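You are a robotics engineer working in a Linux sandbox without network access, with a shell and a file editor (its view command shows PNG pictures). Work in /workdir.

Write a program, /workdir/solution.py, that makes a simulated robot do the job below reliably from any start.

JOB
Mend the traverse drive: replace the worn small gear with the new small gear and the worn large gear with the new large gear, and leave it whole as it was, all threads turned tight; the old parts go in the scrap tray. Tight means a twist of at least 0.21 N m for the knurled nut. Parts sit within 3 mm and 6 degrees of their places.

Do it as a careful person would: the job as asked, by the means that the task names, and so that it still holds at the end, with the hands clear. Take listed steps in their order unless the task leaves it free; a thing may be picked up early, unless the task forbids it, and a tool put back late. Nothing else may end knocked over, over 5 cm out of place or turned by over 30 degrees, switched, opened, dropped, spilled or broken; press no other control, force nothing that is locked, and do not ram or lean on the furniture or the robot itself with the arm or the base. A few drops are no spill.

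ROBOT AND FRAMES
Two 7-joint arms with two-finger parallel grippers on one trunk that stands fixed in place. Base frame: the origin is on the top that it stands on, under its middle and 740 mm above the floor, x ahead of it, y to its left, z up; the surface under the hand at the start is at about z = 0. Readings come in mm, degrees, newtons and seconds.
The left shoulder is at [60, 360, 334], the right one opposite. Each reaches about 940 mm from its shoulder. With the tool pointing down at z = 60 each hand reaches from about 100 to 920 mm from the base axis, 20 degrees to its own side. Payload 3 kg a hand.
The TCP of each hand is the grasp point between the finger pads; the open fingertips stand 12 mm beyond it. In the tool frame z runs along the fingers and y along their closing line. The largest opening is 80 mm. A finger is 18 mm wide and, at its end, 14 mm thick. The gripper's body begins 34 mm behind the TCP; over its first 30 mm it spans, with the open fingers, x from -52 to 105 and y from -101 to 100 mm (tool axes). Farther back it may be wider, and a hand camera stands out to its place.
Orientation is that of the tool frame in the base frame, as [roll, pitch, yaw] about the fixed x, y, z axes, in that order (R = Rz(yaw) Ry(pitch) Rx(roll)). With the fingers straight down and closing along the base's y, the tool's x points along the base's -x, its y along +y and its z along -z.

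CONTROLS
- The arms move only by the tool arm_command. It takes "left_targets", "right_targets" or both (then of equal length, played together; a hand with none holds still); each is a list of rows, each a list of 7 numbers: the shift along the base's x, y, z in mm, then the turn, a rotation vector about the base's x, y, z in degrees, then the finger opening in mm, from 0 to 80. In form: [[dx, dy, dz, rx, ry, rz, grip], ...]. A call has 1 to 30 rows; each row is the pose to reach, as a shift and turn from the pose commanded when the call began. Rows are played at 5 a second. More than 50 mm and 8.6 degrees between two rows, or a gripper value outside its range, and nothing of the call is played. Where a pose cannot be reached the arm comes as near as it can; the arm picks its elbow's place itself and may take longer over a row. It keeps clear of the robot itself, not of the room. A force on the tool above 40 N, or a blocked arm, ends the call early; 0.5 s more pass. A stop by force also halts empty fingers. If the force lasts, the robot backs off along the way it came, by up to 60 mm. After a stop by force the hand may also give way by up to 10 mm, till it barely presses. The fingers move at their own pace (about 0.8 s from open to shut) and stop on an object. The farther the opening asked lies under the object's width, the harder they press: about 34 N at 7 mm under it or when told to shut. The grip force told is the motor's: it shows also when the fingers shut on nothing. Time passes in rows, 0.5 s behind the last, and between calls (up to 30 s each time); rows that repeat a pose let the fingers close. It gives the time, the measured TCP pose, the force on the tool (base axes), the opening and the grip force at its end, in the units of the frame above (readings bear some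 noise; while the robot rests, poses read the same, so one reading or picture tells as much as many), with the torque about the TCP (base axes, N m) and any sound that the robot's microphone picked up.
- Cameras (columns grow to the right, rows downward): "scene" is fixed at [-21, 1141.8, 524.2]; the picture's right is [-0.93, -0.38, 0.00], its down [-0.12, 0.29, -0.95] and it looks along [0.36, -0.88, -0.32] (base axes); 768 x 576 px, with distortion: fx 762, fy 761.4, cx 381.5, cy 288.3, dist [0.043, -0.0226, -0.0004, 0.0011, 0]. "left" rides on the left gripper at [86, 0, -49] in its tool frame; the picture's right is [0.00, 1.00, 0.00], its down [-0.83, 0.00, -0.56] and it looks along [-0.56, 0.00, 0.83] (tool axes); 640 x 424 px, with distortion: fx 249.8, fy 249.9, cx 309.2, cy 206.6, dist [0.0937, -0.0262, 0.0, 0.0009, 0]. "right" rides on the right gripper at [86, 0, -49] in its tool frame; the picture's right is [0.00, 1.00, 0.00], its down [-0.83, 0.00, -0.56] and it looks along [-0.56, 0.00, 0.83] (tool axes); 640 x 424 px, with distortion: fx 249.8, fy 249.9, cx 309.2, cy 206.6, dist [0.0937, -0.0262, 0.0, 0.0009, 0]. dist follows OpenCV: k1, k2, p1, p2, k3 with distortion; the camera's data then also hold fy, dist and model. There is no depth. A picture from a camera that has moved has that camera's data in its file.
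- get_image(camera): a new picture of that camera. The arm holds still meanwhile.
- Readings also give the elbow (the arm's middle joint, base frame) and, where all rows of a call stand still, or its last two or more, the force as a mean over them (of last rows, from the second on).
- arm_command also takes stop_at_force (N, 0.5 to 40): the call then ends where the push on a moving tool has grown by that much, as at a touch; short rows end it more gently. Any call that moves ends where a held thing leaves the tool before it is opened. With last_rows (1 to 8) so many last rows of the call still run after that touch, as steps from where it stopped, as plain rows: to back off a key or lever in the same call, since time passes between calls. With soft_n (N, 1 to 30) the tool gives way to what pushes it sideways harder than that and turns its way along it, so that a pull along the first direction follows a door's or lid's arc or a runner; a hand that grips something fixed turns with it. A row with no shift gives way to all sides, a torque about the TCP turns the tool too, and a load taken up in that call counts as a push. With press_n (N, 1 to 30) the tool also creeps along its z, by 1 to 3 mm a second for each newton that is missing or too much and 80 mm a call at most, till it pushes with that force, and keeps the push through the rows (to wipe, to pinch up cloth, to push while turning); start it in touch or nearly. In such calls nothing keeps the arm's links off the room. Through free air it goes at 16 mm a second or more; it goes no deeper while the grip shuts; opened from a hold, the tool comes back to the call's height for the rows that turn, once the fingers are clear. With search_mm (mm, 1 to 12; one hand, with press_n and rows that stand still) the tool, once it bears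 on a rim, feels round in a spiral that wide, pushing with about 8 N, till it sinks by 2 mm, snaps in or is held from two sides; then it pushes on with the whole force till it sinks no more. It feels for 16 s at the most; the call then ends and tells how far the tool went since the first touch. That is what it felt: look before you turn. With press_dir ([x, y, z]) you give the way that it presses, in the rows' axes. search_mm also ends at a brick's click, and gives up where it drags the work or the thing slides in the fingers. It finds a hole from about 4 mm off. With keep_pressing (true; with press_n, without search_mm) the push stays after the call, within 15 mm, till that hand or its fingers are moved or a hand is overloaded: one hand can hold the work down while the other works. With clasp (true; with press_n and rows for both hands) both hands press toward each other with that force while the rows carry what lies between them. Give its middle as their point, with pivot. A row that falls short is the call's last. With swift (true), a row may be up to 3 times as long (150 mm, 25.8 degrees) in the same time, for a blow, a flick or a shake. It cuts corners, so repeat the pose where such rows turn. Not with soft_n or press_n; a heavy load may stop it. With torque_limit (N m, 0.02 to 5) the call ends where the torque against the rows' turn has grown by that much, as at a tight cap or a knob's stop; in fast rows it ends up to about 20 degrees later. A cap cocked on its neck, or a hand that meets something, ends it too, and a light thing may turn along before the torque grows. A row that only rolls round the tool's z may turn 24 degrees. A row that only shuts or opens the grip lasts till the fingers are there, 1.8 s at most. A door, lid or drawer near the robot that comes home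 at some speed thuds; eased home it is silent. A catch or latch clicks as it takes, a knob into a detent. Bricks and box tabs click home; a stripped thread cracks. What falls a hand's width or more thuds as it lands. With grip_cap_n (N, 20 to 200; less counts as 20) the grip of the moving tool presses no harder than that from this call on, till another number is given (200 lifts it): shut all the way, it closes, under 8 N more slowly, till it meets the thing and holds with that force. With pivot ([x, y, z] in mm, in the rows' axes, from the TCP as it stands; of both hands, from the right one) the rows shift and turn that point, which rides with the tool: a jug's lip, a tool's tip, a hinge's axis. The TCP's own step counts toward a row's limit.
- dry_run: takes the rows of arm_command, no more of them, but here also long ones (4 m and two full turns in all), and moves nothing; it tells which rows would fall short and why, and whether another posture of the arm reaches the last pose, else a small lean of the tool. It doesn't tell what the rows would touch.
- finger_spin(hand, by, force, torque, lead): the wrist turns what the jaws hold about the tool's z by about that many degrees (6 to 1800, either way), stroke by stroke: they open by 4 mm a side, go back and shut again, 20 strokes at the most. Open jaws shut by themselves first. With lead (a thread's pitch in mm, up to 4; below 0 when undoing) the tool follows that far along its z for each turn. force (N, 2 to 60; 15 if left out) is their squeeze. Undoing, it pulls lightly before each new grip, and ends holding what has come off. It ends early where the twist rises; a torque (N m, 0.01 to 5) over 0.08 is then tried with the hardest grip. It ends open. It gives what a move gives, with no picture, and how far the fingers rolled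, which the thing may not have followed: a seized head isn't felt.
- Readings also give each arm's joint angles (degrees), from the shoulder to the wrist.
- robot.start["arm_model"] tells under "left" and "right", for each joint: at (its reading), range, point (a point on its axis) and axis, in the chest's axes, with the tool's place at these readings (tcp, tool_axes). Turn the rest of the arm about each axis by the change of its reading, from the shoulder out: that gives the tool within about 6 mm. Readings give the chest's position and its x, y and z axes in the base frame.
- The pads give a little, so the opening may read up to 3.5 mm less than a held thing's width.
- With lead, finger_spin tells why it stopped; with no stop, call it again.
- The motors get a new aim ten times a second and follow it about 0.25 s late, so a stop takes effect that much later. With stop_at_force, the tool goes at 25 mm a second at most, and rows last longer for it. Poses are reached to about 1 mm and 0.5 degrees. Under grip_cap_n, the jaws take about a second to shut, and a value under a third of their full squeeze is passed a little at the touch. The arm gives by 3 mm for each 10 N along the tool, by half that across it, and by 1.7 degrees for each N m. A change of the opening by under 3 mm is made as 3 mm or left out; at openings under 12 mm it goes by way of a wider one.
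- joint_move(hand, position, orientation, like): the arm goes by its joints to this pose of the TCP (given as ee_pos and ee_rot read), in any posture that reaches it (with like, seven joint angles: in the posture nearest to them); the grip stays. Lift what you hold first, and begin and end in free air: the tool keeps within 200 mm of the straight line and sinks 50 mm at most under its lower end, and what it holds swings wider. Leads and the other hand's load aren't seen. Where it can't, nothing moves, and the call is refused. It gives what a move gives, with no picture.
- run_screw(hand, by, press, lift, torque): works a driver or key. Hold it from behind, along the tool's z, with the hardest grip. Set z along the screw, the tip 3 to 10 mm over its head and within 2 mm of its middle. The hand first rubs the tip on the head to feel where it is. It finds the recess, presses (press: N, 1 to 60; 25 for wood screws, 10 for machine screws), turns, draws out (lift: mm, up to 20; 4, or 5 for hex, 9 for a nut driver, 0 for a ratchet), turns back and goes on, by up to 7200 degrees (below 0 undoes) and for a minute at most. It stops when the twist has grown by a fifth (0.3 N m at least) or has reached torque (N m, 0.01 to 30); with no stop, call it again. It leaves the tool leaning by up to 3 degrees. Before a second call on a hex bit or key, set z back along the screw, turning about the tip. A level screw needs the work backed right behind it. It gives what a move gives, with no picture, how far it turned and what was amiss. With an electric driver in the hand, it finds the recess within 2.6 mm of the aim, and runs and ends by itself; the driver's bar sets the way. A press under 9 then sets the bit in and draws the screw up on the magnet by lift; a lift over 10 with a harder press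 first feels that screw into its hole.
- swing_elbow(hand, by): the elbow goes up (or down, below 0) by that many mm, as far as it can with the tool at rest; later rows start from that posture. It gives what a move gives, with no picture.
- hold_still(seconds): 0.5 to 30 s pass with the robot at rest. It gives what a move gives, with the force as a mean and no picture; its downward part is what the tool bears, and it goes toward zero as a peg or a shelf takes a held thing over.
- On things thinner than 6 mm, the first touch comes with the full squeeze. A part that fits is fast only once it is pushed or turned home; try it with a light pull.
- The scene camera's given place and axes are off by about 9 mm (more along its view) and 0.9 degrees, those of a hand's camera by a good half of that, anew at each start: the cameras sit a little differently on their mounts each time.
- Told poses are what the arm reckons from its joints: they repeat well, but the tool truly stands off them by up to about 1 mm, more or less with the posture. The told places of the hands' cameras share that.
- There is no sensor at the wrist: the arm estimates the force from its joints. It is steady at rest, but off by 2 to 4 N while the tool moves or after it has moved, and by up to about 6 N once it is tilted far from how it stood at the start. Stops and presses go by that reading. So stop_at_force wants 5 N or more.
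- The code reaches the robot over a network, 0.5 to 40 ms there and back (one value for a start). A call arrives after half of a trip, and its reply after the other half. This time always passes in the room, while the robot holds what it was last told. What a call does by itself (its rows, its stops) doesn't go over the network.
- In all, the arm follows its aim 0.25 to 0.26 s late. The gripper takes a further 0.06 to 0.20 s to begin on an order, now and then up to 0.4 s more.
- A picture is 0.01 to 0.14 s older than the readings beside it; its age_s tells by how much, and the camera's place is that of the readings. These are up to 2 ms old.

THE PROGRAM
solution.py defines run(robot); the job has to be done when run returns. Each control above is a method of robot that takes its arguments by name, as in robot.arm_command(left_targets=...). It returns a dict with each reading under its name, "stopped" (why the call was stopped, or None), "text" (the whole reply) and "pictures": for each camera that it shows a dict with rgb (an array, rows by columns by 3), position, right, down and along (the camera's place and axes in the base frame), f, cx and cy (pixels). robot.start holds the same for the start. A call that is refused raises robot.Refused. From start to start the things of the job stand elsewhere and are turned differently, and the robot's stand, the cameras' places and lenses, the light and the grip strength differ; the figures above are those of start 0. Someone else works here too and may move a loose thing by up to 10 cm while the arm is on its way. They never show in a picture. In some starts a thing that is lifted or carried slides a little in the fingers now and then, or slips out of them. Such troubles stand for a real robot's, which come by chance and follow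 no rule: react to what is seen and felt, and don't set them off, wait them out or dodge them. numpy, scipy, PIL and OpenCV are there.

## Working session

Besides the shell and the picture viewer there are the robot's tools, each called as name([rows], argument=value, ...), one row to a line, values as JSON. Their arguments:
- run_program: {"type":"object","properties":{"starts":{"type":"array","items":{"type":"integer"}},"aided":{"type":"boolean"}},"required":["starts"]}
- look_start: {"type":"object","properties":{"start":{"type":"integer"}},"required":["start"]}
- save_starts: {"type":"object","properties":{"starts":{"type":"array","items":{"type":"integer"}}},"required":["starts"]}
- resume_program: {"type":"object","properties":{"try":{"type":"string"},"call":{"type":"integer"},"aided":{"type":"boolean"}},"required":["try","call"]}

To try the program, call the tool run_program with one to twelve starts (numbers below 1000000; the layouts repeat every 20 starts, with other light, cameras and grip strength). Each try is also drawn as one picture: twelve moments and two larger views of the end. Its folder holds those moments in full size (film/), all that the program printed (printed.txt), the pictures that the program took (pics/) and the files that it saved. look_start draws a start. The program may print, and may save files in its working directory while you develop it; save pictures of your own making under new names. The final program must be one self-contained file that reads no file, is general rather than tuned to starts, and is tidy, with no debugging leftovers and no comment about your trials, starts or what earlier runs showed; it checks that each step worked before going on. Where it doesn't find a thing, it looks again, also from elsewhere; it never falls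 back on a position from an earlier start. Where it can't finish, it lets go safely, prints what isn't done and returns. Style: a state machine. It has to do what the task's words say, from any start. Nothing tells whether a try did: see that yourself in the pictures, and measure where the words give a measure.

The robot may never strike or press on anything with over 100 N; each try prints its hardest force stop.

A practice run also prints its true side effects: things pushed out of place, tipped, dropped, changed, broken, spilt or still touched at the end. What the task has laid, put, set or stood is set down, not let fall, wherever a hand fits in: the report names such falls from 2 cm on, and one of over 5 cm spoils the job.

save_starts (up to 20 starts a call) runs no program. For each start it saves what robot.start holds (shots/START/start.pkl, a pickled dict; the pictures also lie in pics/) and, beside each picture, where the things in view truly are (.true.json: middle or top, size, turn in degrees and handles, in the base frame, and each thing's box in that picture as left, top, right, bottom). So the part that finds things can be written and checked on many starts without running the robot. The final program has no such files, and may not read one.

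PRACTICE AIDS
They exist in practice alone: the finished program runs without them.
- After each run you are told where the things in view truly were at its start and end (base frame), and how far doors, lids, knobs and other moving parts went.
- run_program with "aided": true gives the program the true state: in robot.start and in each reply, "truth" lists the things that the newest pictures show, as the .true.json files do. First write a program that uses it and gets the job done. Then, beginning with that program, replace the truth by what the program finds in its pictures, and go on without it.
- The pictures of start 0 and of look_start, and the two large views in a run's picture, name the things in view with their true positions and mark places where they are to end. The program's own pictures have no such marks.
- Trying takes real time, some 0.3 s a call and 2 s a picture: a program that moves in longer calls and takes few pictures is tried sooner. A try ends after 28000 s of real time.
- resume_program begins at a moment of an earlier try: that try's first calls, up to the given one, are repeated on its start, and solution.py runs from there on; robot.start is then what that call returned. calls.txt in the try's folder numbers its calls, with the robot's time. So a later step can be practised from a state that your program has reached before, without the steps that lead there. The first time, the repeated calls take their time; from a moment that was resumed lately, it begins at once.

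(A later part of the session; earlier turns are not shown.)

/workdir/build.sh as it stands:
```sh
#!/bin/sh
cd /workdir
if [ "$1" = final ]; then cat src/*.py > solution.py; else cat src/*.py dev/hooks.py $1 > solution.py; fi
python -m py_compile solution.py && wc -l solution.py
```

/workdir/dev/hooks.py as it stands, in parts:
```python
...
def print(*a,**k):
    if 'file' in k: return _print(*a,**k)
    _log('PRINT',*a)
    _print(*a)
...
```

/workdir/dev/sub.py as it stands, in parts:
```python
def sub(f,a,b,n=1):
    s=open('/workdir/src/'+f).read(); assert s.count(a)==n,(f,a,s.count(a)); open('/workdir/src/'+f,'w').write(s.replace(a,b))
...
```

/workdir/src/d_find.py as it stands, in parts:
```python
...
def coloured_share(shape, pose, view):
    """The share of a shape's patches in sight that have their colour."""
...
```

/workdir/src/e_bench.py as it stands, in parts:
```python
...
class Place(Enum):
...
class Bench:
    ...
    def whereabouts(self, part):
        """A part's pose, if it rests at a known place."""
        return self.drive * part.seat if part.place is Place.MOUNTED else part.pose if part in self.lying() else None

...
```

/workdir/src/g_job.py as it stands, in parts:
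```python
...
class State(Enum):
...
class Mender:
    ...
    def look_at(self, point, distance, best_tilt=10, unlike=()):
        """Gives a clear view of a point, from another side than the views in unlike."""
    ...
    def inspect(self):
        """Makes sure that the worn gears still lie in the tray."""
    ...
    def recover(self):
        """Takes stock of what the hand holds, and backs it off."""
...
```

View /workdir/runs/026_start121/film.png

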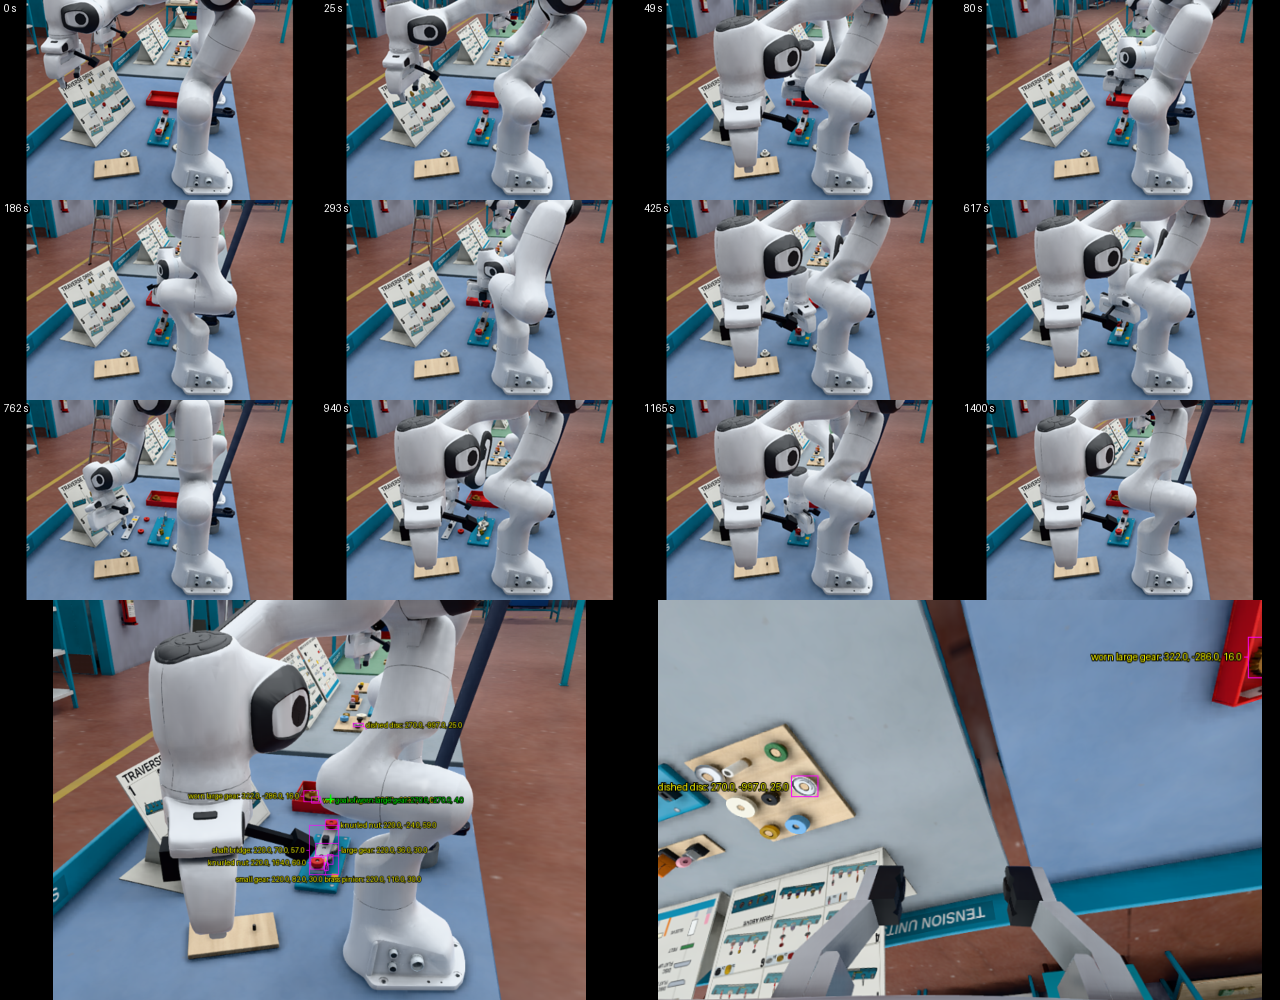

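```bash
cd /workdir && grep -v "dry short" runs/026_start121/log.txt | tail -22 | cut -c1-220; grep -n "no hand reaches" -B40 runs/026_start121/log.txt | grep -v "dry short" | cut -c1-220 | tail -20
```

```text
[1299 c560]    finger l 0 {'by': 1080, 'force': 20, 'torque': 0.3, 'lead': 1.25} (220.0,-23.8,69.1 h-48.4 t0.6) F [0.7, -0.8, -1.8] w 45.3 q [-66, -17, 140, 150, 36, 18, -187] fingers rolled: 1080.0 strokes: 7
[1305 c562]    arm_co l 28  (220.0,-24.3,111.2 h132.9 t0.2) F [-0.6, -0.5, -1.1] w 45.3 q [-25, -35, 101, 148, 60, 40, -21]
[1305 c563]   view 76
[1305 c563]   fit v76 23 (220.1,69.8,0.0 h0.0 t0.0) -> (219.8,69.4,0.0 h0.0 t0.0) d [-0.22, -0.38, 0.0] r [0.0, 0.0, 0.0] s 0.28
[1305 c563]   best v76 (220.1,-24.2,51.0 h0.0 t0.0) d [-0.04, 0.02, 2.96] r [0.0, 0.0, 0.0] s 0.85
[1306 c564]    arm_co l 2  (220.0,-24.2,111.1 h132.3 t0.2) F [-0.5, -0.7, -1.3] w 45.3 q [-25, -35, 101, 148, 60, 40, -22]
[1307 c565]    arm_co l 2  (220.1,-24.3,111.1 h132.8 t0.3) F [-1.0, -0.2, -1.6] w 45.3 q [-25, -35, 101, 148, 60, 41, -21]
[1308 c566]    arm_co l 2  (220.1,-24.1,111.0 h132.8 t0.5) F [-0.8, -0.1, -1.4] w 45.3 q [-26, -35, 101, 148, 60, 40, -21]
[1312 c567]    arm_co l 17 {'stop_at_force': 8} (220.4,-24.4,69.6 h132.5 t0.2) F [0.9, 1.4, 0.0] w 45.3 q [-35, -37, 113, 146, 68, 37, -27]
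[1385 c568]    finger l 0 {'by': 1080, 'force': 20, 'torque': 0.3, 'lead': 1.25} (220.1,-24.0,64.7 h96.9 t0.8) F [-0.2, 1.4, -2.7] w 45.3 q [-38, -35, 116, 146, 65, 35, -60] fingers rolled: 923.0 strokes: 8 stopped: the 
[1388 c570]    arm_co l 9  (219.8,-24.6,110.7 h132.8 t0.2) F [-0.5, 0.7, -2.2] w 45.3 q [-25, -38, 101, 148, 62, 42, -22]
[1388 c571]   view 77
[1388 c571]   fit v77 23 (220.1,69.8,0.0 h0.0 t0.0) -> (219.8,69.4,0.0 h0.1 t0.0) d [-0.29, -0.36, 0.0] r [0.0, 0.0, 0.1] s 0.26
[1388 c571]   best v77 (220.1,-24.2,51.0 h0.0 t0.0) d [-0.12, 0.05, -0.16] r [0.0, 0.0, 0.0] s 0.86
[1388 c571] STATE INSPECT 
[1389 c572]    arm_co l 1  (219.8,-24.5,110.7 h132.7 t0.3) F [-0.5, 0.7, -2.2] w 60.5 q [-25, -38, 101, 148, 62, 42, -22]
[1391 c574]    arm_co l 9  (304.3,-269.3,135.2 h180.1 t30.1) F [-0.4, 1.8, -0.6] w 60.5 q [-82, -59, 125, 79, 67, 91, 33]
[1391 c575]   view 78
[1396 c577]    arm_co l 22  (409.9,400.7,334.5 h179.8 t0.1) F [0.0, 0.6, -1.2] w 60.5 q [-49, -45, 37, 150, 27, 70, -30]
[1399 c578]    arm_co l 11  (229.9,699.4,335.0 h200.0 t0.1) F [-0.2, 0.5, -2.5] w 60.5 q [-75, -30, 11, 147, 6, 62, -49]
[1400 c579]    swing_ l 0 {'by': 200} (230.1,699.2,335.1 h199.9 t0.1) F [-0.1, 0.4, -2.6] w 60.5 q [-75, -30, 11, 147, 6, 62, -49] left hand out of reach, approached as far as the arm can: row 1
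[1400 c579] PRINT The drive is mended.
439:[837 c368] PRINT Held up: no hand reaches the seat of the new large gear.
```

```bash
cd /workdir && cat > /tmp/e1.py <<'EOF'
exec(open('/workdir/dev/sub.py').read())
between('g_job.py','    def inspect(self):','    def recover(self):','''    def inspect(self):
        """Makes sure that the worn gears still lie in the tray and, from well above, that both nuts are on."""
        bench = self.bench
        self.inspections += 1
        if self.inspections > 3:
            print("Not confirmed: the worn gears in the tray and the nuts on the drive.")
            return State.GIVE_UP
        between = 0.65 * bench.drive.p + 0.35 * bench.tray.p
        for parts, point, distance in ((bench.worn, bench.tray.p, 220), (bench.nuts, between, 400)):
            view = self.look_at(point, distance, best_tilt=30)
            for part in parts:
                pose = bench.whereabouts(part)
                if coloured_share(part.kind.shape, pose, view) < 0.4:
                    self.steps.append((part, part.place))
                    part.place, part.pose = Place.ASTRAY, pose
        if self.steps:
            return State.CHOOSE
        print("The drive is mended.")
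        return State.DONE

''')
EOF
python /tmp/e1.py; cat dev/sub.py; grep -n "def inspect" -A26 src/g_job.py; ./build.sh
```

```text
def sub(f,a,b,n=1):
    s=open('/workdir/src/'+f).read(); assert s.count(a)==n,(f,a,s.count(a)); open('/workdir/src/'+f,'w').write(s.replace(a,b))
def between(f,a,b,new):
    s=open('/workdir/src/'+f).read(); assert s.count(a)==1,(f,a,s.count(a)); i=s.index(a); j=s.index(b,i) if b else len(s)
    open('/workdir/src/'+f,'w').write(s[:i]+new+s[j:])
574:    def inspect(self):
575-        """Makes sure that the worn gears still lie in the tray and, from well above, that both nuts are on."""
576-        bench = self.bench
577-        self.inspections += 1
578-        if self.inspections > 3:
579-            print("Not confirmed: the worn gears in the tray and the nuts on the drive.")
580-            return State.GIVE_UP
581-        between = 0.65 * bench.drive.p + 0.35 * bench.tray.p
582-        for parts, point, distance in ((bench.worn, bench.tray.p, 220), (bench.nuts, between, 400)):
583-            view = self.look_at(point, distance, best_tilt=30)
584-            for part in parts:
585-                pose = bench.whereabouts(part)
586-                if coloured_share(part.kind.shape, pose, view) < 0.4:
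587-                    self.steps.append((part, part.place))
588-                    part.place, part.pose = Place.ASTRAY, pose
589-        if self.steps:
590-            return State.CHOOSE
591-        print("The drive is mended.")
592-        return State.DONE
593-
594-    def recover(self):
595-        """Takes stock of what the hand holds, and backs it off."""
596-        hand = self.hand
597-        if hand:
598-            hand.call("hold_still", seconds=1.0)
599-            if hand.part and not hand.grips(hand.grip):
600-                hand.let_go(Place.ASTRAY)
1933 solution.py
```

run_program(starts=[124,125,126,127,131,132,133,134,143,148,149,150], aided=true)

```text
start 124: the program ran to its end; ended at 1248 s after 418 calls; force stops 0; side effects: none; picture: runs/027_start124/film.png
truly, at the start (base frame, mm): brass pinion middle [320.0, 66.0, 30.0], turned -90.0 degrees; small gear middle [249.0, 124.0, 12.0], turned -116.0 degrees; large gear middle [364.0, 432.0, 12.0], turned -37.0 degrees; shaft bridge middle [320.0, 20.0, 57.0], turned -90.0 degrees; knurled nut middle [320.0, 114.0, 59.0], turned -90.0 degrees; knurled nut middle [320.0, -74.0, 59.0], turned -90.0 degrees; worn small gear middle [320.0, 32.0, 30.0], turned -90.0 degrees; worn large gear middle [320.0, -15.0, 30.0], turned -90.0 degrees; leaflet middle [690.0, -2.0, 133.0], turned -94.0 degrees; spares board middle [280.0, 355.0, 12.0], turned -92.0 degrees; scrap tray middle [370.0, -320.0, 18.0], turned -90.0 degrees
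truly, at the end (base frame, mm): brass pinion middle [320.0, 66.0, 30.0], turned -104.0 degrees; small gear middle [320.0, 32.0, 30.0], turned -29.0 degrees; large gear middle [320.0, -14.0, 30.0], turned -51.0 degrees; shaft bridge middle [321.0, 19.0, 57.0], turned -90.0 degrees; knurled nut middle [320.0, 114.0, 60.0], turned 70.0 degrees; knurled nut middle [320.0, -74.0, 60.0], turned 50.0 degrees; worn small gear middle [410.0, -288.0, 16.0], turned -74.0 degrees; worn large gear middle [410.0, -352.0, 16.0], turned -89.0 degrees; scrap tray top [370.0, -320.0, 4.0], turned -90.0 degrees; scrap tray middle [370.0, -320.0, 18.0], turned -90.0 degrees; leaflet middle [690.0, -2.0, 133.0], turned -94.0 degrees
The drive is mended.

start 125: the program ran to its end; ended at 1347 s after 442 calls; force stops 0; side effects: none; picture: runs/027_start125/film.png
truly, at the start (base frame, mm): brass pinion middle [220.0, 66.0, 30.0], turned -90.0 degrees; small gear middle [261.0, 174.0, 12.0], turned -137.0 degrees; shaft bridge middle [220.0, 20.0, 57.0], turned -90.0 degrees; knurled nut middle [220.0, 114.0, 59.0], turned -90.0 degrees; knurled nut middle [220.0, -74.0, 59.0], turned -90.0 degrees; worn small gear middle [220.0, 32.0, 30.0], turned -90.0 degrees; worn large gear middle [220.0, -15.0, 30.0], turned -90.0 degrees; scrap tray top [270.0, -320.0, 4.0], turned -90.0 degrees; leaflet middle [504.0, 36.0, 133.0], turned -82.0 degrees; spares board middle [252.0, 334.0, 12.0], turned -102.0 degrees; scrap tray middle [270.0, -320.0, 18.0], turned -90.0 degrees
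truly, at the end (base frame, mm): brass pinion middle [220.0, 66.0, 30.0], turned -113.0 degrees; small gear middle [220.0, 32.0, 30.0], turned -112.0 degrees; large gear middle [220.0, -14.0, 30.0], turned 96.0 degrees; shaft bridge middle [220.0, 20.0, 57.0], turned -90.0 degrees; knurled nut middle [220.0, 114.0, 60.0], turned -26.0 degrees; knurled nut middle [220.0, -74.0, 59.0], turned -144.0 degrees; worn small gear middle [310.0, -288.0, 16.0], turned -104.0 degrees; worn large gear middle [322.0, -336.0, 16.0], turned -54.0 degrees; scrap tray top [270.0, -320.0, 4.0], turned -90.0 degrees; leaflet middle [504.0, 36.0, 133.0], turned -82.0 degrees; scrap tray middle [270.0, -320.0, 18.0], turned -90.0 degrees
Held up: the worn large gear slipped out of the fingers.
The drive is mended.

start 126: the program ran to its end; ended at 1378 s after 477 calls; force stops 0; side effects: none; picture: runs/027_start126/film.png
truly, at the start (base frame, mm): brass pinion middle [320.0, 16.0, 30.0], turned -90.0 degrees; small gear middle [234.0, 256.0, 12.0], turned -49.0 degrees; large gear middle [462.0, 76.0, 12.0], turned 170.0 degrees; shaft bridge middle [320.0, -30.0, 57.0], turned -90.0 degrees; knurled nut middle [320.0, 64.0, 59.0], turned -90.0 degrees; knurled nut middle [320.0, -124.0, 59.0], turned -90.0 degrees; worn small gear middle [320.0, -18.0, 30.0], turned -90.0 degrees; worn large gear middle [320.0, -65.0, 30.0], turned -90.0 degrees; spares board middle [370.0, 250.0, 12.0], turned -90.0 degrees; leaflet middle [637.0, -76.0, 133.0], turned -93.0 degrees; scrap tray middle [370.0, -370.0, 18.0], turned -90.0 degrees
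truly, at the end (base frame, mm): brass pinion middle [320.0, 16.0, 30.0], turned -94.0 degrees; small gear middle [320.0, -18.0, 30.0], turned -162.0 degrees; large gear middle [320.0, -64.0, 30.0], turned 51.0 degrees; shaft bridge middle [320.0, -30.0, 57.0], turned -90.0 degrees; knurled nut middle [320.0, 64.0, 60.0], turned 105.0 degrees; knurled nut middle [320.0, -124.0, 59.0], turned -159.0 degrees; worn small gear middle [422.0, -354.0, 16.0], turned -51.0 degrees; worn large gear middle [396.0, -402.0, 16.0], turned -99.0 degrees; scrap tray top [370.0, -370.0, 4.0], turned -90.0 degrees; leaflet middle [637.0, -76.0, 133.0], turned -93.0 degrees; scrap tray middle [370.0, -370.0, 18.0], turned -90.0 degrees
Held up: the new small gear is held awkwardly and has to be taken anew.
Held up: the new small gear slipped out of the fingers.
The drive is mended.

start 127: the program ran to its end; ended at 1366 s after 510 calls; force stops 0; side effects: none; picture: runs/027_start127/film.png
truly, at the start (base frame, mm): brass pinion middle [320.0, 116.0, 30.0], turned -90.0 degrees; small gear middle [238.0, 268.0, 21.0], turned 166.0 degrees; large gear middle [369.0, 294.0, 23.0], turned 1.0 degrees; shaft bridge middle [320.0, 70.0, 57.0], turned -90.0 degrees; knurled nut middle [320.0, 164.0, 59.0], turned -90.0 degrees; knurled nut middle [320.0, -24.0, 59.0], turned -90.0 degrees; worn small gear middle [320.0, 82.0, 30.0], turned -90.0 degrees; worn large gear middle [320.0, 35.0, 30.0], turned -90.0 degrees; scrap tray top [370.0, -270.0, 4.0], turned -90.0 degrees; leaflet middle [603.0, 4.0, 133.0], turned -83.0 degrees; spares board middle [274.0, 315.0, 12.0], turned -124.0 degrees; scrap tray middle [370.0, -270.0, 18.0], turned -90.0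 degrees
truly, at the end (base frame, mm): brass pinion middle [320.0, 116.0, 30.0], turned -77.0 degrees; small gear middle [320.0, 82.0, 30.0], turned -95.0 degrees; large gear middle [320.0, 36.0, 30.0], turned -61.0 degrees; shaft bridge middle [321.0, 70.0, 57.0], turned -90.0 degrees; knurled nut middle [320.0, 164.0, 60.0], turned 32.0 degrees; knurled nut middle [320.0, -24.0, 59.0], turned 136.0 degrees; worn small gear middle [409.0, -238.0, 16.0], turned -69.0 degrees; worn large gear middle [410.0, -303.0, 16.0], turned -91.0 degrees; scrap tray top [370.0, -270.0, 4.0], turned -90.0 degrees; leaflet middle [603.0, 4.0, 133.0], turned -83.0 degrees; scrap tray middle [370.0, -270.0, 18.0], turned -90.0 degrees
Held up: the nut at the far end slipped out of the fingers.
Held up: the nut at the far end is not on its seat.
Held up: the nut at the far end has tipped over.
Held up: the nut at the pinion's end is no longer where it was.
The drive is mended.

start 131: the program ran to its end; ended at 1354 s after 471 calls; force stops 0; side effects: none; picture: runs/027_start131/film.png
truly, at the start (base frame, mm): small gear middle [220.0, 345.0, 24.0], turned -114.0 degrees; large gear middle [421.0, 210.0, 12.0], turned 81.0 degrees; shaft bridge middle [270.0, 20.0, 57.0], turned -90.0 degrees; knurled nut middle [270.0, 114.0, 59.0], turned -90.0 degrees; knurled nut middle [270.0, -74.0, 59.0], turned -90.0 degrees; worn small gear middle [270.0, 32.0, 30.0], turned -90.0 degrees; worn large gear middle [270.0, -15.0, 30.0], turned -90.0 degrees; scrap tray top [320.0, -320.0, 4.0], turned -90.0 degrees; leaflet middle [597.0, -126.0, 133.0], turned -73.0 degrees; spares board middle [234.0, 334.0, 12.0], turned -73.0 degrees
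truly, at the end (base frame, mm): brass pinion middle [270.0, 66.0, 30.0], turned -73.0 degrees; small gear middle [270.0, 32.0, 30.0], turned -99.0 degrees; large gear middle [270.0, -14.0, 30.0], turned 111.0 degrees; shaft bridge middle [270.0, 20.0, 57.0], turned -90.0 degrees; knurled nut middle [270.0, 114.0, 60.0], turned -3.0 degrees; knurled nut middle [270.0, -74.0, 59.0], turned 57.0 degrees; worn small gear middle [333.0, -287.0, 16.0], turned -70.0 degrees; worn large gear middle [360.0, -336.0, 16.0], turned -86.0 degrees; scrap tray top [320.0, -320.0, 4.0], turned -90.0 degrees; leaflet middle [597.0, -126.0, 133.0], turned -73.0 degrees; scrap tray middle [320.0, -320.0, 18.0], turned -90.0 degrees
Held up: the new small gear is held awkwardly and has to be taken anew.
The drive is mended.

start 132: the program ran to its end; ended at 1468 s after 556 calls; force stops 0; side effects: none; picture: runs/027_start132/film.png
truly, at the start (base frame, mm): brass pinion middle [270.0, 116.0, 30.0], turned -90.0 degrees; small gear middle [355.0, 77.0, 12.0], turned 88.0 degrees; large gear middle [236.0, 302.0, 24.0], turned -77.0 degrees; shaft bridge middle [270.0, 70.0, 57.0], turned -90.0 degrees; knurled nut middle [270.0, 164.0, 59.0], turned -90.0 degrees; knurled nut middle [270.0, -24.0, 59.0], turned -90.0 degrees; worn small gear middle [270.0, 82.0, 30.0], turned -90.0 degrees; worn large gear middle [270.0, 36.0, 30.0], turned -90.0 degrees; spares board middle [321.0, 309.0, 12.0], turned -95.0 degrees; leaflet middle [676.0, 165.0, 133.0], turned -89.0 degrees; scrap tray middle [320.0, -270.0, 18.0], turned -90.0 degrees
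truly, at the end (base frame, mm): brass pinion middle [270.0, 116.0, 30.0], turned -73.0 degrees; small gear middle [270.0, 82.0, 30.0], turned -9.0 degrees; large gear middle [270.0, 36.0, 30.0], turned 52.0 degrees; shaft bridge middle [270.0, 70.0, 57.0], turned -90.0 degrees; knurled nut middle [270.0, 164.0, 60.0], turned -1.0 degrees; knurled nut middle [270.0, -24.0, 59.0], turned 161.0 degrees; worn small gear middle [372.0, -254.0, 16.0], turned -30.0 degrees; worn large gear middle [295.0, -238.0, 16.0], turned -92.0 degrees; scrap tray top [320.0, -270.0, 4.0], turned -90.0 degrees; scrap tray middle [320.0, -270.0, 18.0], turned -90.0 degrees; dished disc middle [320.0, -997.0, 25.0], turned -90.0 degrees
Held up: the new large gear is held awkwardly and has to be taken anew.
Held up: the new large gear is held awkwardly and has to be taken anew.
The drive is mended.

start 133: the program ran to its end; ended at 1273 s after 404 calls; force stops 0; side effects: none; picture: runs/027_start133/film.png
truly, at the start (base frame, mm): brass pinion middle [270.0, 16.0, 30.0], turned -90.0 degrees; small gear middle [347.0, 96.0, 12.0], turned -43.0 degrees; large gear middle [436.0, 132.0, 12.0], turned -132.0 degrees; shaft bridge middle [270.0, -30.0, 57.0], turned -90.0 degrees; knurled nut middle [270.0, 64.0, 59.0], turned -90.0 degrees; knurled nut middle [270.0, -124.0, 59.0], turned -90.0 degrees; worn small gear middle [270.0, -18.0, 30.0], turned -90.0 degrees; worn large gear middle [270.0, -64.0, 30.0], turned -90.0 degrees; scrap tray top [320.0, -370.0, 4.0], turned -90.0 degrees; leaflet middle [538.0, -186.0, 133.0], turned -87.0 degrees; scrap tray middle [320.0, -370.0, 18.0], turned -90.0 degrees; spares board middle [320.0, 250.0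, 12.0], turned -90.0 degrees
truly, at the end (base frame, mm): brass pinion middle [270.0, 16.0, 30.0], turned -82.0 degrees; small gear middle [270.0, -18.0, 30.0], turned -152.0 degrees; large gear middle [270.0, -64.0, 30.0], turned -53.0 degrees; shaft bridge middle [270.0, -29.0, 57.0], turned -90.0 degrees; knurled nut middle [270.0, 64.0, 60.0], turned 36.0 degrees; knurled nut middle [270.0, -124.0, 59.0], turned -106.0 degrees; worn small gear middle [373.0, -386.0, 16.0], turned -53.0 degrees; worn large gear middle [346.0, -338.0, 16.0], turned -82.0 degrees; scrap tray top [320.0, -370.0, 4.0], turned -90.0 degrees; leaflet middle [538.0, -186.0, 133.0], turned -87.0 degrees; scrap tray middle [320.0, -370.0, 18.0], turned -90.0 degrees
The drive is mended.

start 134: the program ran to its end; ended at 1245 s after 406 calls; force stops 0; side effects: none; picture: runs/027_start134/film.png
truly, at the start (base frame, mm): brass pinion middle [320.0, 66.0, 30.0], turned -90.0 degrees; small gear middle [477.0, 194.0, 12.0], turned 111.0 degrees; large gear middle [378.0, 184.0, 12.0], turned 40.0 degrees; shaft bridge middle [320.0, 20.0, 57.0], turned -90.0 degrees; knurled nut middle [320.0, 114.0, 59.0], turned -90.0 degrees; knurled nut middle [320.0, -74.0, 59.0], turned -90.0 degrees; worn small gear middle [320.0, 32.0, 30.0], turned -90.0 degrees; worn large gear middle [320.0, -15.0, 30.0], turned -90.0 degrees; scrap tray top [370.0, -320.0, 4.0], turned -90.0 degrees; leaflet middle [624.0, 25.0, 133.0], turned -91.0 degrees; spares board middle [370.0, 300.0, 12.0], turned -90.0 degrees; scrap tray middle [370.0, -320.0, 18.0], turned -90.0 degrees
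truly, at the end (base frame, mm): brass pinion middle [320.0, 66.0, 30.0], turned -99.0 degrees; small gear middle [320.0, 32.0, 30.0], turned -156.0 degrees; large gear middle [320.0, -14.0, 30.0], turned 70.0 degrees; shaft bridge middle [321.0, 21.0, 57.0], turned -90.0 degrees; knurled nut middle [320.0, 114.0, 60.0], turned -40.0 degrees; knurled nut middle [320.0, -74.0, 59.0], turned -5.0 degrees; worn small gear middle [409.0, -287.0, 16.0], turned -68.0 degrees; worn large gear middle [409.0, -352.0, 16.0], turned -98.0 degrees; scrap tray top [370.0, -320.0, 4.0], turned -90.0 degrees; leaflet middle [624.0, 25.0, 133.0], turned -91.0 degrees; scrap tray middle [370.0, -320.0, 18.0], turned -90.0 degrees
The drive is mended.

start 143: the program ran to its end; ended at 901 s after 428 calls; force stops 0; side effects: none; picture: runs/027_start143/film.png
truly, at the start (base frame, mm): brass pinion middle [220.0, 66.0, 30.0], turned -90.0 degrees; small gear middle [125.0, 217.0, 12.0], turned -50.0 degrees; shaft bridge middle [220.0, 20.0, 57.0], turned -90.0 degrees; knurled nut middle [220.0, 114.0, 59.0], turned -90.0 degrees; knurled nut middle [220.0, -74.0, 59.0], turned -90.0 degrees; worn small gear middle [220.0, 32.0, 30.0], turned -90.0 degrees; worn large gear middle [220.0, -15.0, 30.0], turned -90.0 degrees; scrap tray top [270.0, -320.0, 4.0], turned -90.0 degrees; spares board middle [384.0, 283.0, 12.0], turned -53.0 degrees; leaflet middle [489.0, -79.0, 133.0], turned -87.0 degrees
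truly, at the end (base frame, mm): brass pinion middle [220.0, 66.0, 30.0], turned -90.0 degrees; small gear middle [220.0, 32.0, 30.0], turned -52.0 degrees; large gear middle [520.0, 342.0, 12.0], turned 39.0 degrees; shaft bridge middle [540.0, 260.0, 13.0], turned -150.0 degrees; knurled nut middle [319.0, 120.0, 8.0], turned -96.0 degrees; knurled nut middle [319.0, -121.0, 8.0], turned -73.0 degrees; worn small gear middle [309.0, -288.0, 16.0], turned -107.0 degrees; worn large gear middle [322.0, -352.0, 16.0], turned -83.0 degrees; scrap tray top [270.0, -320.0, 4.0], turned -90.0 degrees; spares board middle [384.0, 283.0, 12.0], turned -53.0 degrees
Held up: the new small gear is held awkwardly and has to be taken anew.
Held up: the new large gear is held awkwardly and has to be taken anew.
Held up: the right arm fell short.
Held up: the right arm fell short.
Held up: the right arm fell short.
Held up: the right arm fell short.
Held up: the right arm fell short.
Held up: the right arm fell short.
Held up: the right arm fell short.
Held up: the right arm fell short.
Held up: the right arm fell short.
Held up: the right arm fell short.
Held up: the right arm fell short.
Held up: the right arm fell short.
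Held up: the right arm fell short.
Held up: the right arm fell short.
Not done: the new large gear is not fitted.
Not done: the bridge is not fitted.
Not done: the nut at the pinion's end is not fitted.
Not done: the nut at the far end is not fitted.

start 148: the program ran to its end; ended at 1325 s after 508 calls; force stops 0; side effects: none; picture: runs/027_start148/film.png
truly, at the start (base frame, mm): small gear middle [141.0, 177.0, 12.0], turned -33.0 degrees; large gear middle [266.0, 225.0, 24.0], turned 100.0 degrees; shaft bridge middle [220.0, -80.0, 57.0], turned -90.0 degrees; knurled nut middle [220.0, 14.0, 59.0], turned -90.0 degrees; knurled nut middle [220.0, -174.0, 59.0], turned -90.0 degrees; worn small gear middle [220.0, -68.0, 30.0], turned -90.0 degrees; worn large gear middle [220.0, -115.0, 30.0], turned -90.0 degrees; scrap tray top [270.0, -420.0, 4.0], turned -90.0 degrees; leaflet middle [515.0, -67.0, 133.0], turned -89.0 degrees; scrap tray middle [270.0, -420.0, 18.0], turned -90.0 degrees
truly, at the end (base frame, mm): brass pinion middle [220.0, -34.0, 30.0], turned -76.0 degrees; small gear middle [220.0, -68.0, 30.0], turned -63.0 degrees; large gear middle [220.0, -115.0, 30.0], turned -95.0 degrees; shaft bridge middle [220.0, -81.0, 57.0], turned -90.0 degrees; knurled nut middle [220.0, 14.0, 60.0], turned 30.0 degrees; knurled nut middle [220.0, -174.0, 59.0], turned 97.0 degrees; worn small gear middle [326.0, -404.0, 16.0], turned 159.0 degrees; worn large gear middle [310.0, -456.0, 16.0], turned 158.0 degrees; scrap tray top [270.0, -420.0, 4.0], turned -90.0 degrees; leaflet middle [515.0, -67.0, 133.0], turned -89.0 degrees; scrap tray middle [270.0, -420.0, 18.0], turned -90.0 degrees
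The drive is mended.

start 149: the program ran to its end; ended at 1321 s after 446 calls; force stops 0; side effects: none; picture: runs/027_start149/film.png
truly, at the start (base frame, mm): brass pinion middle [320.0, 116.0, 30.0], turned -90.0 degrees; large gear middle [405.0, 191.0, 12.0], turned 147.0 degrees; shaft bridge middle [320.0, 70.0, 57.0], turned -90.0 degrees; knurled nut middle [320.0, 164.0, 59.0], turned -90.0 degrees; knurled nut middle [320.0, -24.0, 59.0], turned -90.0 degrees; worn small gear middle [320.0, 82.0, 30.0], turned -90.0 degrees; worn large gear middle [320.0, 35.0, 30.0], turned -90.0 degrees; scrap tray top [370.0, -270.0, 4.0], turned -90.0 degrees; leaflet middle [615.0, 83.0, 133.0], turned -78.0 degrees; spares board middle [261.0, 322.0, 12.0], turned -84.0 degrees; scrap tray middle [370.0, -270.0, 18.0], turned -90.0 degrees
truly, at the end (base frame, mm): brass pinion middle [320.0, 116.0, 30.0], turned -87.0 degrees; small gear middle [320.0, 82.0, 30.0], turned 139.0 degrees; large gear middle [320.0, 35.0, 30.0], turned 68.0 degrees; shaft bridge middle [320.0, 69.0, 57.0], turned -90.0 degrees; knurled nut middle [320.0, 164.0, 60.0], turned 113.0 degrees; knurled nut middle [320.0, -24.0, 59.0], turned 136.0 degrees; worn small gear middle [410.0, -238.0, 16.0], turned -81.0 degrees; worn large gear middle [409.0, -302.0, 16.0], turned -91.0 degrees; scrap tray top [370.0, -270.0, 4.0], turned -90.0 degrees; scrap tray middle [370.0, -270.0, 18.0], turned -90.0 degrees; leaflet middle [615.0, 83.0, 133.0], turned -78.0 degrees
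Held up: the new small gear is held awkwardly and has to be taken anew.
Held up: the nut at the pinion's end is no longer where it was.
The drive is mended.

start 150: the program ran to its end; ended at 1316 s after 442 calls; force stops 0; side effects: none; picture: runs/027_start150/film.png
truly, at the start (base frame, mm): small gear middle [350.0, 158.0, 12.0], turned -54.0 degrees; large gear middle [123.0, 46.0, 12.0], turned 45.0 degrees; shaft bridge middle [220.0, 20.0, 57.0], turned -90.0 degrees; knurled nut middle [220.0, 114.0, 59.0], turned -90.0 degrees; knurled nut middle [220.0, -74.0, 59.0], turned -90.0 degrees; worn small gear middle [220.0, 32.0, 30.0], turned -90.0 degrees; worn large gear middle [220.0, -15.0, 30.0], turned -90.0 degrees; scrap tray top [270.0, -320.0, 4.0], turned -90.0 degrees; leaflet middle [584.0, -24.0, 133.0], turned -86.0 degrees; scrap tray middle [270.0, -320.0, 18.0], turned -90.0 degrees; spares board middle [270.0, 300.0, 12.0], turned -90.0 degrees
truly, at the end (base frame, mm): brass pinion middle [220.0, 66.0, 30.0], turned -125.0 degrees; small gear middle [220.0, 32.0, 30.0], turned -176.0 degrees; large gear middle [220.0, -15.0, 30.0], turned -36.0 degrees; shaft bridge middle [220.0, 21.0, 57.0], turned -90.0 degrees; knurled nut middle [220.0, 114.0, 60.0], turned -12.0 degrees; knurled nut middle [220.0, -74.0, 59.0], turned -141.0 degrees; worn small gear middle [309.0, -288.0, 16.0], turned -97.0 degrees; worn large gear middle [323.0, -337.0, 16.0], turned -55.0 degrees; scrap tray top [270.0, -320.0, 4.0], turned -90.0 degrees; scrap tray middle [270.0, -320.0, 18.0], turned -90.0 degrees; leaflet middle [584.0, -24.0, 133.0], turned -86.0 degrees
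Held up: the new small gear is no longer where it was.
The drive is mended.
```

```bash
cd /workdir && L=runs/027_start143/log.txt; n=$(grep -n "right arm fell short" $L | head -1 | cut -d: -f1); head -$((n+40)) $L | grep -v "dry short" | tail -110 | cut -c1-260
```

```text
[777 c253]   fit v45 3 (320.3,-40.2,0.4 h0.0 t0.0) -> (320.5,-40.3,0.0 h0.0 t0.0) d [0.21, -0.16, -0.4] r [0.0, 0.0, 0.0] s 0.95
[778 c254]    arm_co r 2  (320.1,-40.4,69.3 h179.9 t0.1) F [-2.9, -1.7, -1.1] w 35.0 q [-54, -34, 115, 147, 64, 33, 6]
[779 c255]    arm_co r 2  (320.1,-40.4,69.3 h179.9 t0.1) F [-2.7, -1.6, -1.1] w 35.0 q [-54, -34, 115, 147, 64, 33, 6]
[780 c256]    arm_co r 2  (321.5,-40.6,69.1 h180.4 t0.4) F [-2.3, -1.4, -1.4] w 35.0 q [-54, -33, 116, 147, 65, 33, 5]
[784 c257]    arm_co r 19 {'stop_at_force': 8} (320.8,-40.3,24.3 h180.1 t0.4) F [-2.2, -0.6, 0.4] w 35.0 q [-62, -40, 126, 144, 74, 32, 0]
[786 c258]    arm_co r 1  (320.8,-40.3,24.3 h180.1 t0.3) F [-2.3, -0.4, 0.6] w 18.0 q [-62, -40, 126, 144, 74, 32, 0]
[786 c259]    arm_co r 2  (320.8,-40.3,24.3 h180.1 t0.3) F [-2.2, -0.3, 0.6] w 17.8 q [-62, -40, 126, 144, 74, 32, 0]
[788 c260]    arm_co r 6  (320.2,-40.2,54.5 h180.1 t0.4) F [-0.1, -0.1, -1.6] w 17.8 q [-56, -36, 119, 146, 68, 33, 3]
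[788 c261]   view 46
[788 c261]   best v46 (0.4,0.0,24.3 h180.1 t0.3) d [-0.05, 0.05, 0.56] r [0.0, 1.2, -0.0] s 0.79
[788 c261] STATE SEAT new small gear
[793 c263]    arm_co r 17  (220.3,32.2,86.6 h-75.6 t1.2) F [-1.6, -2.0, 0.8] w 17.8 q [-50, -19, 126, 149, 42, 23, -67]
[793 c264]   view 47
[793 c264]   best v47 (0.4,0.0,24.3 h180.1 t0.3) d [-0.04, 0.35, 0.8] r [-0.0, 1.2, -0.0] s 0.82
[793 c264]   fit v47 6 (220.4,20.2,0.0 h-0.1 t0.0) -> (220.3,20.1,0.0 h-0.0 t0.0) d [-0.07, -0.1, 0.0] r [0.0, 0.0, 0.0] s 0.24
[794 c265]    arm_co r 2  (221.1,31.6,87.5 h-74.6 t1.7) F [-1.1, -1.6, -0.2] w 17.8 q [-51, -18, 126, 149, 42, 23, -68]
[795 c266]    arm_co r 2  (221.2,31.2,86.4 h-75.1 t1.7) F [-0.8, -1.1, 0.6] w 17.8 q [-51, -18, 126, 149, 43, 23, -68]
[796 c267]    arm_co r 2  (219.9,31.5,87.4 h-75.1 t1.4) F [-1.2, -0.4, -0.3] w 17.8 q [-50, -18, 125, 149, 42, 23, -68]
[802 c268]    arm_co r 28 {'stop_at_force': 8} (220.7,31.6,42.4 h-75.2 t1.4) F [-1.2, -4.0, 3.0] w 17.8 q [-61, -26, 139, 146, 57, 21, -78]
[803 c269]    arm_co r 1  (220.4,32.0,41.0 h-74.9 t1.4) F [-0.6, -2.0, 0.4] w 35.0 q [-62, -26, 140, 146, 56, 20, -78]
[804 c270]    arm_co r 1  (220.5,32.0,41.1 h-74.9 t1.4) F [-0.5, -2.0, 0.3] w 35.0 q [-62, -26, 140, 146, 56, 20, -78]
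[806 c271]    arm_co r 11  (220.2,31.3,95.9 h-74.9 t1.4) F [1.4, -3.5, -0.4] w 35.0 q [-48, -16, 122, 150, 38, 24, -65]
[806 c271] STATE CHECK_SEAT new small gear
[806 c272]   view 48
[806 c272]   fit v48 6 (220.4,20.2,0.0 h-0.1 t0.0) -> (220.5,20.0,0.0 h-0.1 t0.0) d [0.14, -0.2, 0.0] r [0.0, 0.0, 0.0] s 1.00
[806 c272]   best v48 (220.5,31.7,18.0 h-0.1 t0.0) d [-0.02, -0.0, 0.12] r [0.0, 0.0, 0.0] s 0.73
[806 c272] STATE FIND new large gear
[808 c273]    arm_co r 1  (220.2,31.3,95.9 h-74.9 t1.4) F [1.6, -3.4, -0.3] w 59.8 q [-48, -16, 123, 150, 38, 24, -65]
[811 c275]    arm_co r 9  (256.0,226.1,116.3 h269.9 t9.8) F [-0.7, -1.4, -1.5] w 59.8 q [-76, -31, 147, 117, 38, 30, -45]
[811 c276]   view 49
[811 c276]   sight v49 [('(256.3,259.3,0.7 h-0.0 t0.9)', 0.95)]
[811 c276]   sight v49 [('(256.4,265.9,-4.2 h-0.0 t4.5)', 0.64), ('(144.1,329.5,10.6 h-5.1 t33.8)', 0.22)]
[811 c276]   sight v49 []
[811 c276]   sight v49 []
[811 c276]   sight v49 []
[811 c276]   part (256.3,259.3,0.7 h-0.0 t0.9)
[811 c276] STATE PICK_UP new large gear
[816 c277]    arm_co r 1  (256.0,225.9,116.3 h269.9 t9.9) F [-0.5, -1.2, -1.5] w 35.0 q [-76, -31, 147, 117, 38, 30, -45]
[822 c334]    arm_co r 5  (256.5,257.9,71.3 h269.9 t15.8) F [-2.8, -3.1, 1.6] w 35.0 q [-90, -37, 164, 113, 39, 19, -47]
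[822 c335]   view 50
[822 c335]   fit v50 3 (256.3,259.3,0.7 h-0.0 t0.0) -> (255.8,259.4,0.2 h-0.0 t0.0) d [-0.48, 0.11, -0.52] r [0.0, 0.0, 0.0] s 0.92
[823 c336]    arm_co r 2  (255.6,259.7,71.5 h-89.7 t15.3) F [-1.8, -3.0, 1.4] w 35.0 q [-89, -37, 163, 112, 40, 21, -48]
[824 c337]    arm_co r 2  (255.6,258.9,71.4 h269.7 t14.9) F [-2.7, -2.3, 1.6] w 35.0 q [-87, -38, 160, 111, 41, 21, -48]
[825 c338]    arm_co r 2  (256.1,259.7,71.4 h-89.7 t14.9) F [-2.6, -2.6, 1.4] w 35.0 q [-87, -38, 161, 111, 41, 21, -49]
[830 c339]    arm_co r 19 {'stop_at_force': 8} (255.8,259.6,25.5 h269.7 t15.2) F [-1.5, -4.0, 0.4] w 35.0 q [-71, -51, 143, 106, 70, 30, -64]
[831 c340]    arm_co r 1  (255.8,259.6,25.6 h269.7 t15.3) F [-1.4, -4.1, 0.6] w 18.3 q [-71, -51, 143, 106, 70, 30, -64]
[832 c341]    arm_co r 2  (255.8,259.6,25.6 h269.7 t15.3) F [-1.6, -3.9, 0.5] w 18.3 q [-71, -51, 143, 106, 70, 30, -64]
[834 c342]    arm_co r 6  (255.6,259.3,55.5 h269.7 t15.2) F [-0.3, -2.1, 0.1] w 18.0 q [-81, -42, 154, 109, 53, 23, -55]
[834 c343]   view 51
[834 c343]   best v51 (7.0,-0.1,24.6 h269.6 t15.3) d [0.07, 0.03, -0.94] r [-0.0, -1.5, -0.0] s 0.55
[834 c343] PRINT Held up: the new large gear is held awkwardly and has to be taken anew.
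[834 c343] STATE PUT_ASIDE new large gear
[834 c344]   view 52
[834 c344]   best v52 (7.0,-0.1,24.6 h269.6 t15.3) d [0.01, 0.02, -0.81] r [0.0, -1.5, -0.0] s 0.53
[848 c386]    arm_co r 13  (520.8,341.0,60.3 h240.2 t13.6) F [-0.8, 1.0, -0.6] w 18.0 q [-106, -80, 137, 41, 50, 56, -17]
[848 c387]   view 53
[848 c387]   best v53 (7.0,-0.1,24.6 h269.6 t15.3) d [0.38, 0.1, -1.18] r [-0.0, -1.8, -0.0] s 0.55
[849 c388]    arm_co r 2  (520.7,341.0,60.2 h240.2 t13.6) F [-0.7, 1.0, -1.0] w 18.0 q [-106, -80, 137, 41, 50, 56, -17]
[850 c389]    arm_co r 2  (521.6,341.8,60.2 h239.8 t13.6) F [-1.4, 0.4, -0.4] w 18.0 q [-107, -81, 137, 40, 49, 56, -16]
[850 c390]    arm_co r 2  (521.0,341.1,60.1 h239.7 t13.6) F [-0.1, 0.4, -0.7] w 18.0 q [-106, -80, 137, 41, 50, 56, -17]
[856 c391]    arm_co r 24 {'stop_at_force': 6} (520.5,342.4,25.9 h240.2 t13.9) F [-1.1, -2.7, 0.9] w 18.0 q [-109, -86, 137, 33, 50, 55, -15] stopped in row 24 (right hand): the force on the tool changed by as much as was asked; the commanded pose now lies on 
[857 c392]    arm_co r 4 {'stop_at_force': 6} (520.4,342.5,25.6 h240.3 t13.5) F [-0.4, -2.4, 0.5] w 18.0 q [-110, -87, 137, 30, 49, 56, -14] stopped in row 4 (right hand): the force on the tool changed by as much as was asked; the commanded pose now lies on th
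[858 c393]    arm_co r 1  (520.1,341.3,25.5 h240.3 t13.5) F [-0.2, -2.6, -0.9] w 35.0 q [-109, -86, 137, 33, 50, 56, -15]
[859 c394]    arm_co r 1  (520.1,341.3,25.4 h240.3 t13.5) F [-0.2, -2.6, -1.1] w 35.0 q [-109, -86, 137, 33, 50, 56, -15]
[862 c395]    arm_co r 9  (520.2,341.6,70.5 h240.3 t13.5) F [-1.6, -1.5, 0.3] w 35.0 q [-106, -79, 136, 42, 51, 57, -17]
[862 c396]   view 54
[862 c396]   part (519.4,341.1,0.0 h0.0 t0.0)
[862 c396] STATE FIND new large gear
[864 c398]    arm_co r 30  (519.6,340.4,292.0 h240.0 t13.2) F [-1.0, -1.4, -1.5] w 35.0 q [-112, -69, 131, 24, 47, 80, -10] right hand out of reach, approached as far as the arm can: row 7 (row 7: the arm is stretched; short by 10.0 mm and 0.0 degrees)
[864 c398] PRINT Held up: the right arm fell short.
[864 c398] STATE RECOVER new large gear
[866 c399]    hold_s r 0 {'seconds': 1.0} (519.5,340.4,292.4 h240.2 t13.3) F [-1.6, -1.3, -1.3] w 35.0 q [-112, -69, 131, 24, 47, 80, -10]
[867 c400]    arm_co r 26  (518.0,339.5,305.7 h240.3 t13.5) F [-1.6, -1.3, 0.9] w 35.0 q [-112, -66, 139, 27, 39, 79, -10] right hand out of reach, approached as far as the arm can: row 1 (row 1: joint 3 at its end (1 is at the shoulder); short by 8.0 mm and 0
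[867 c400] PRINT Held up: the right arm fell short.
[867 c400] STATE RECOVER new large gear
[868 c401]    hold_s r 0 {'seconds': 1.0} (518.5,339.2,304.8 h240.3 t13.4) F [-0.7, -1.0, -0.1] w 35.0 q [-113, -66, 139, 26, 39, 79, -10]
[869 c402]    arm_co r 25  (517.4,337.6,314.4 h240.3 t13.5) F [-1.8, -0.6, -0.7] w 35.0 q [-113, -66, 139, 24, 39, 80, -9] right hand out of reach, approached as far as the arm can: row 1 (row 1: the arm is stretched; short by 21.0 mm and 0.0 degrees)
[869 c402] PRINT Held up: the right arm fell short.
[869 c402] STATE RECOVER new large gear
[871 c403]    hold_s r 0 {'seconds': 1.0} (517.3,337.5,314.4 h240.3 t13.5) F [-2.0, -0.8, -0.5] w 35.0 q [-113, -66, 139, 25, 38, 80, -10]
[872 c404]    arm_co r 25  (516.4,335.4,324.4 h240.3 t13.5) F [0.6, 0.4, -1.9] w 35.0 q [-113, -65, 140, 25, 38, 81, -10] right hand out of reach, approached as far as the arm can: row 1 (row 1: joint 3 at its end (1 is at the shoulder); short by 11.0 mm and 0
[872 c404] PRINT Held up: the right arm fell short.
[872 c404] STATE RECOVER new large gear
[873 c405]    hold_s r 0 {'seconds': 1.0} (516.5,335.3,324.1 h240.3 t13.5) F [0.4, 0.5, -2.1] w 35.0 q [-113, -65, 140, 25, 38, 81, -10]
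[875 c406]    arm_co r 25  (515.3,318.2,335.7 h238.9 t13.1) F [0.6, -1.5, 0.3] w 35.0 q [-121, -72, 141, 6, 38, 89, -4] right hand out of reach, approached as far as the arm can: row 3 (row 3: joint 4 at its end (1 is at the shoulder); short by 17.0 mm and 1.0
[875 c406] PRINT Held up: the right arm fell short.
[875 c406] STATE RECOVER new large gear
[876 c407]    hold_s r 0 {'seconds': 1.0} (514.9,318.3,335.7 h239.0 t13.1) F [0.7, -1.4, 0.1] w 35.0 q [-121, -72, 141, 6, 38, 89, -4]
[878 c408]    arm_co r 24  (514.6,317.6,334.9 h238.6 t13.0) F [0.9, -1.8, -0.3] w 35.0 q [-121, -72, 135, 6, 44, 90, -4] right hand out of reach, approached as far as the arm can: row 3 (row 3: joint 4 at its end (1 is at the shoulder); short by 34.0 mm and 3.
[878 c408] PRINT Held up: the right arm fell short.
[878 c408] STATE RECOVER new large gear
[879 c409]    hold_s r 0 {'seconds': 1.0} (515.0,317.5,335.2 h238.6 t13.0) F [1.4, -1.9, -0.2] w 35.0 q [-121, -72, 135, 5, 44, 90, -4]
[880 c410]    arm_co r 22  (515.4,316.7,335.2 h238.6 t13.0) F [1.0, -1.8, 0.6] w 35.0 q [-121, -72, 135, 5, 44, 90, -4] right hand out of reach, approached as far as the arm can: row 1 (row 1: joint 4 at its end (1 is at the shoulder); short by 34.0 mm and 3.0
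[880 c410] PRINT Held up: the right arm fell short.
[880 c410] STATE RECOVER new large gear
[881 c411]    hold_s r 0 {'seconds': 1.0} (515.4,316.7,335.3 h238.6 t13.0) F [0.8, -1.7, 0.6] w 35.0 q [-121, -72, 135, 5, 44, 90, -4]
[882 c412]    arm_co r 22  (515.4,315.6,335.8 h238.6 t12.5) F [0.2, -1.9, 1.0] w 35.0 q [-121, -72, 129, 6, 50, 90, -4] right hand out of reach, approached as far as the arm can: row 1 (row 1: joint 4 at its end (1 is at the shoulder); short by 34.0 mm and 3.0
[882 c412] PRINT Held up: the right arm fell short.
[882 c412] STATE RECOVER new large gear
[884 c413]    hold_s r 0 {'seconds': 1.0} (515.3,315.7,335.6 h238.6 t12.5) F [0.2, -2.0, 1.0] w 35.0 q [-121, -72, 129, 6, 50, 90, -4]
[885 c414]    arm_co r 24  (515.4,315.4,335.6 h238.1 t12.6) F [0.4, -0.7, 0.9] w 35.0 q [-121, -72, 129, 6, 50, 90, -4] right hand out of reach, approached as far as the arm can: row 3 (row 3: joint 4 at its end (1 is at the shoulder); short by 34.0 mm and 3.0
[885 c414] PRINT Held up: the right arm fell short.
[885 c414] STATE RECOVER new large gear
[886 c415]    hold_s r 0 {'seconds': 1.0} (516.0,314.9,335.4 h238.1 t12.6) F [0.7, -0.5, 0.6] w 35.0 q [-121, -72, 129, 6, 50, 90, -4]
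[887 c416]    arm_co r 24  (515.3,314.3,335.2 h238.1 t12.6) F [0.9, -0.1, -0.3] w 35.0 q [-121, -73, 124, 5, 56, 91, -4] right hand out of reach, approached as far as the arm can: row 3 (row 3: joint 4 at its end (1 is at the shoulder); short by 34.0 mm and 3.
[887 c416] PRINT Held up: the right arm fell short.
[887 c416] STATE RECOVER new large gear
[889 c417]    hold_s r 0 {'seconds': 1.0} (515.3,314.3,335.3 h238.1 t12.6) F [1.0, -0.1, -0.2] w 35.0 q [-121, -73, 124, 5, 56, 91, -4]
[890 c418]    arm_co r 22  (516.0,313.7,335.1 h238.1 t12.5) F [1.2, -0.1, 0.4] w 35.0 q [-121, -73, 123, 5, 57, 91, -4] right hand out of reach, approached as far as the arm can: row 1 (row 1: joint 4 at its end (1 is at the shoulder); short by 34.0 mm and 3.0
[890 c418] PRINT Held up: the right arm fell short.
```

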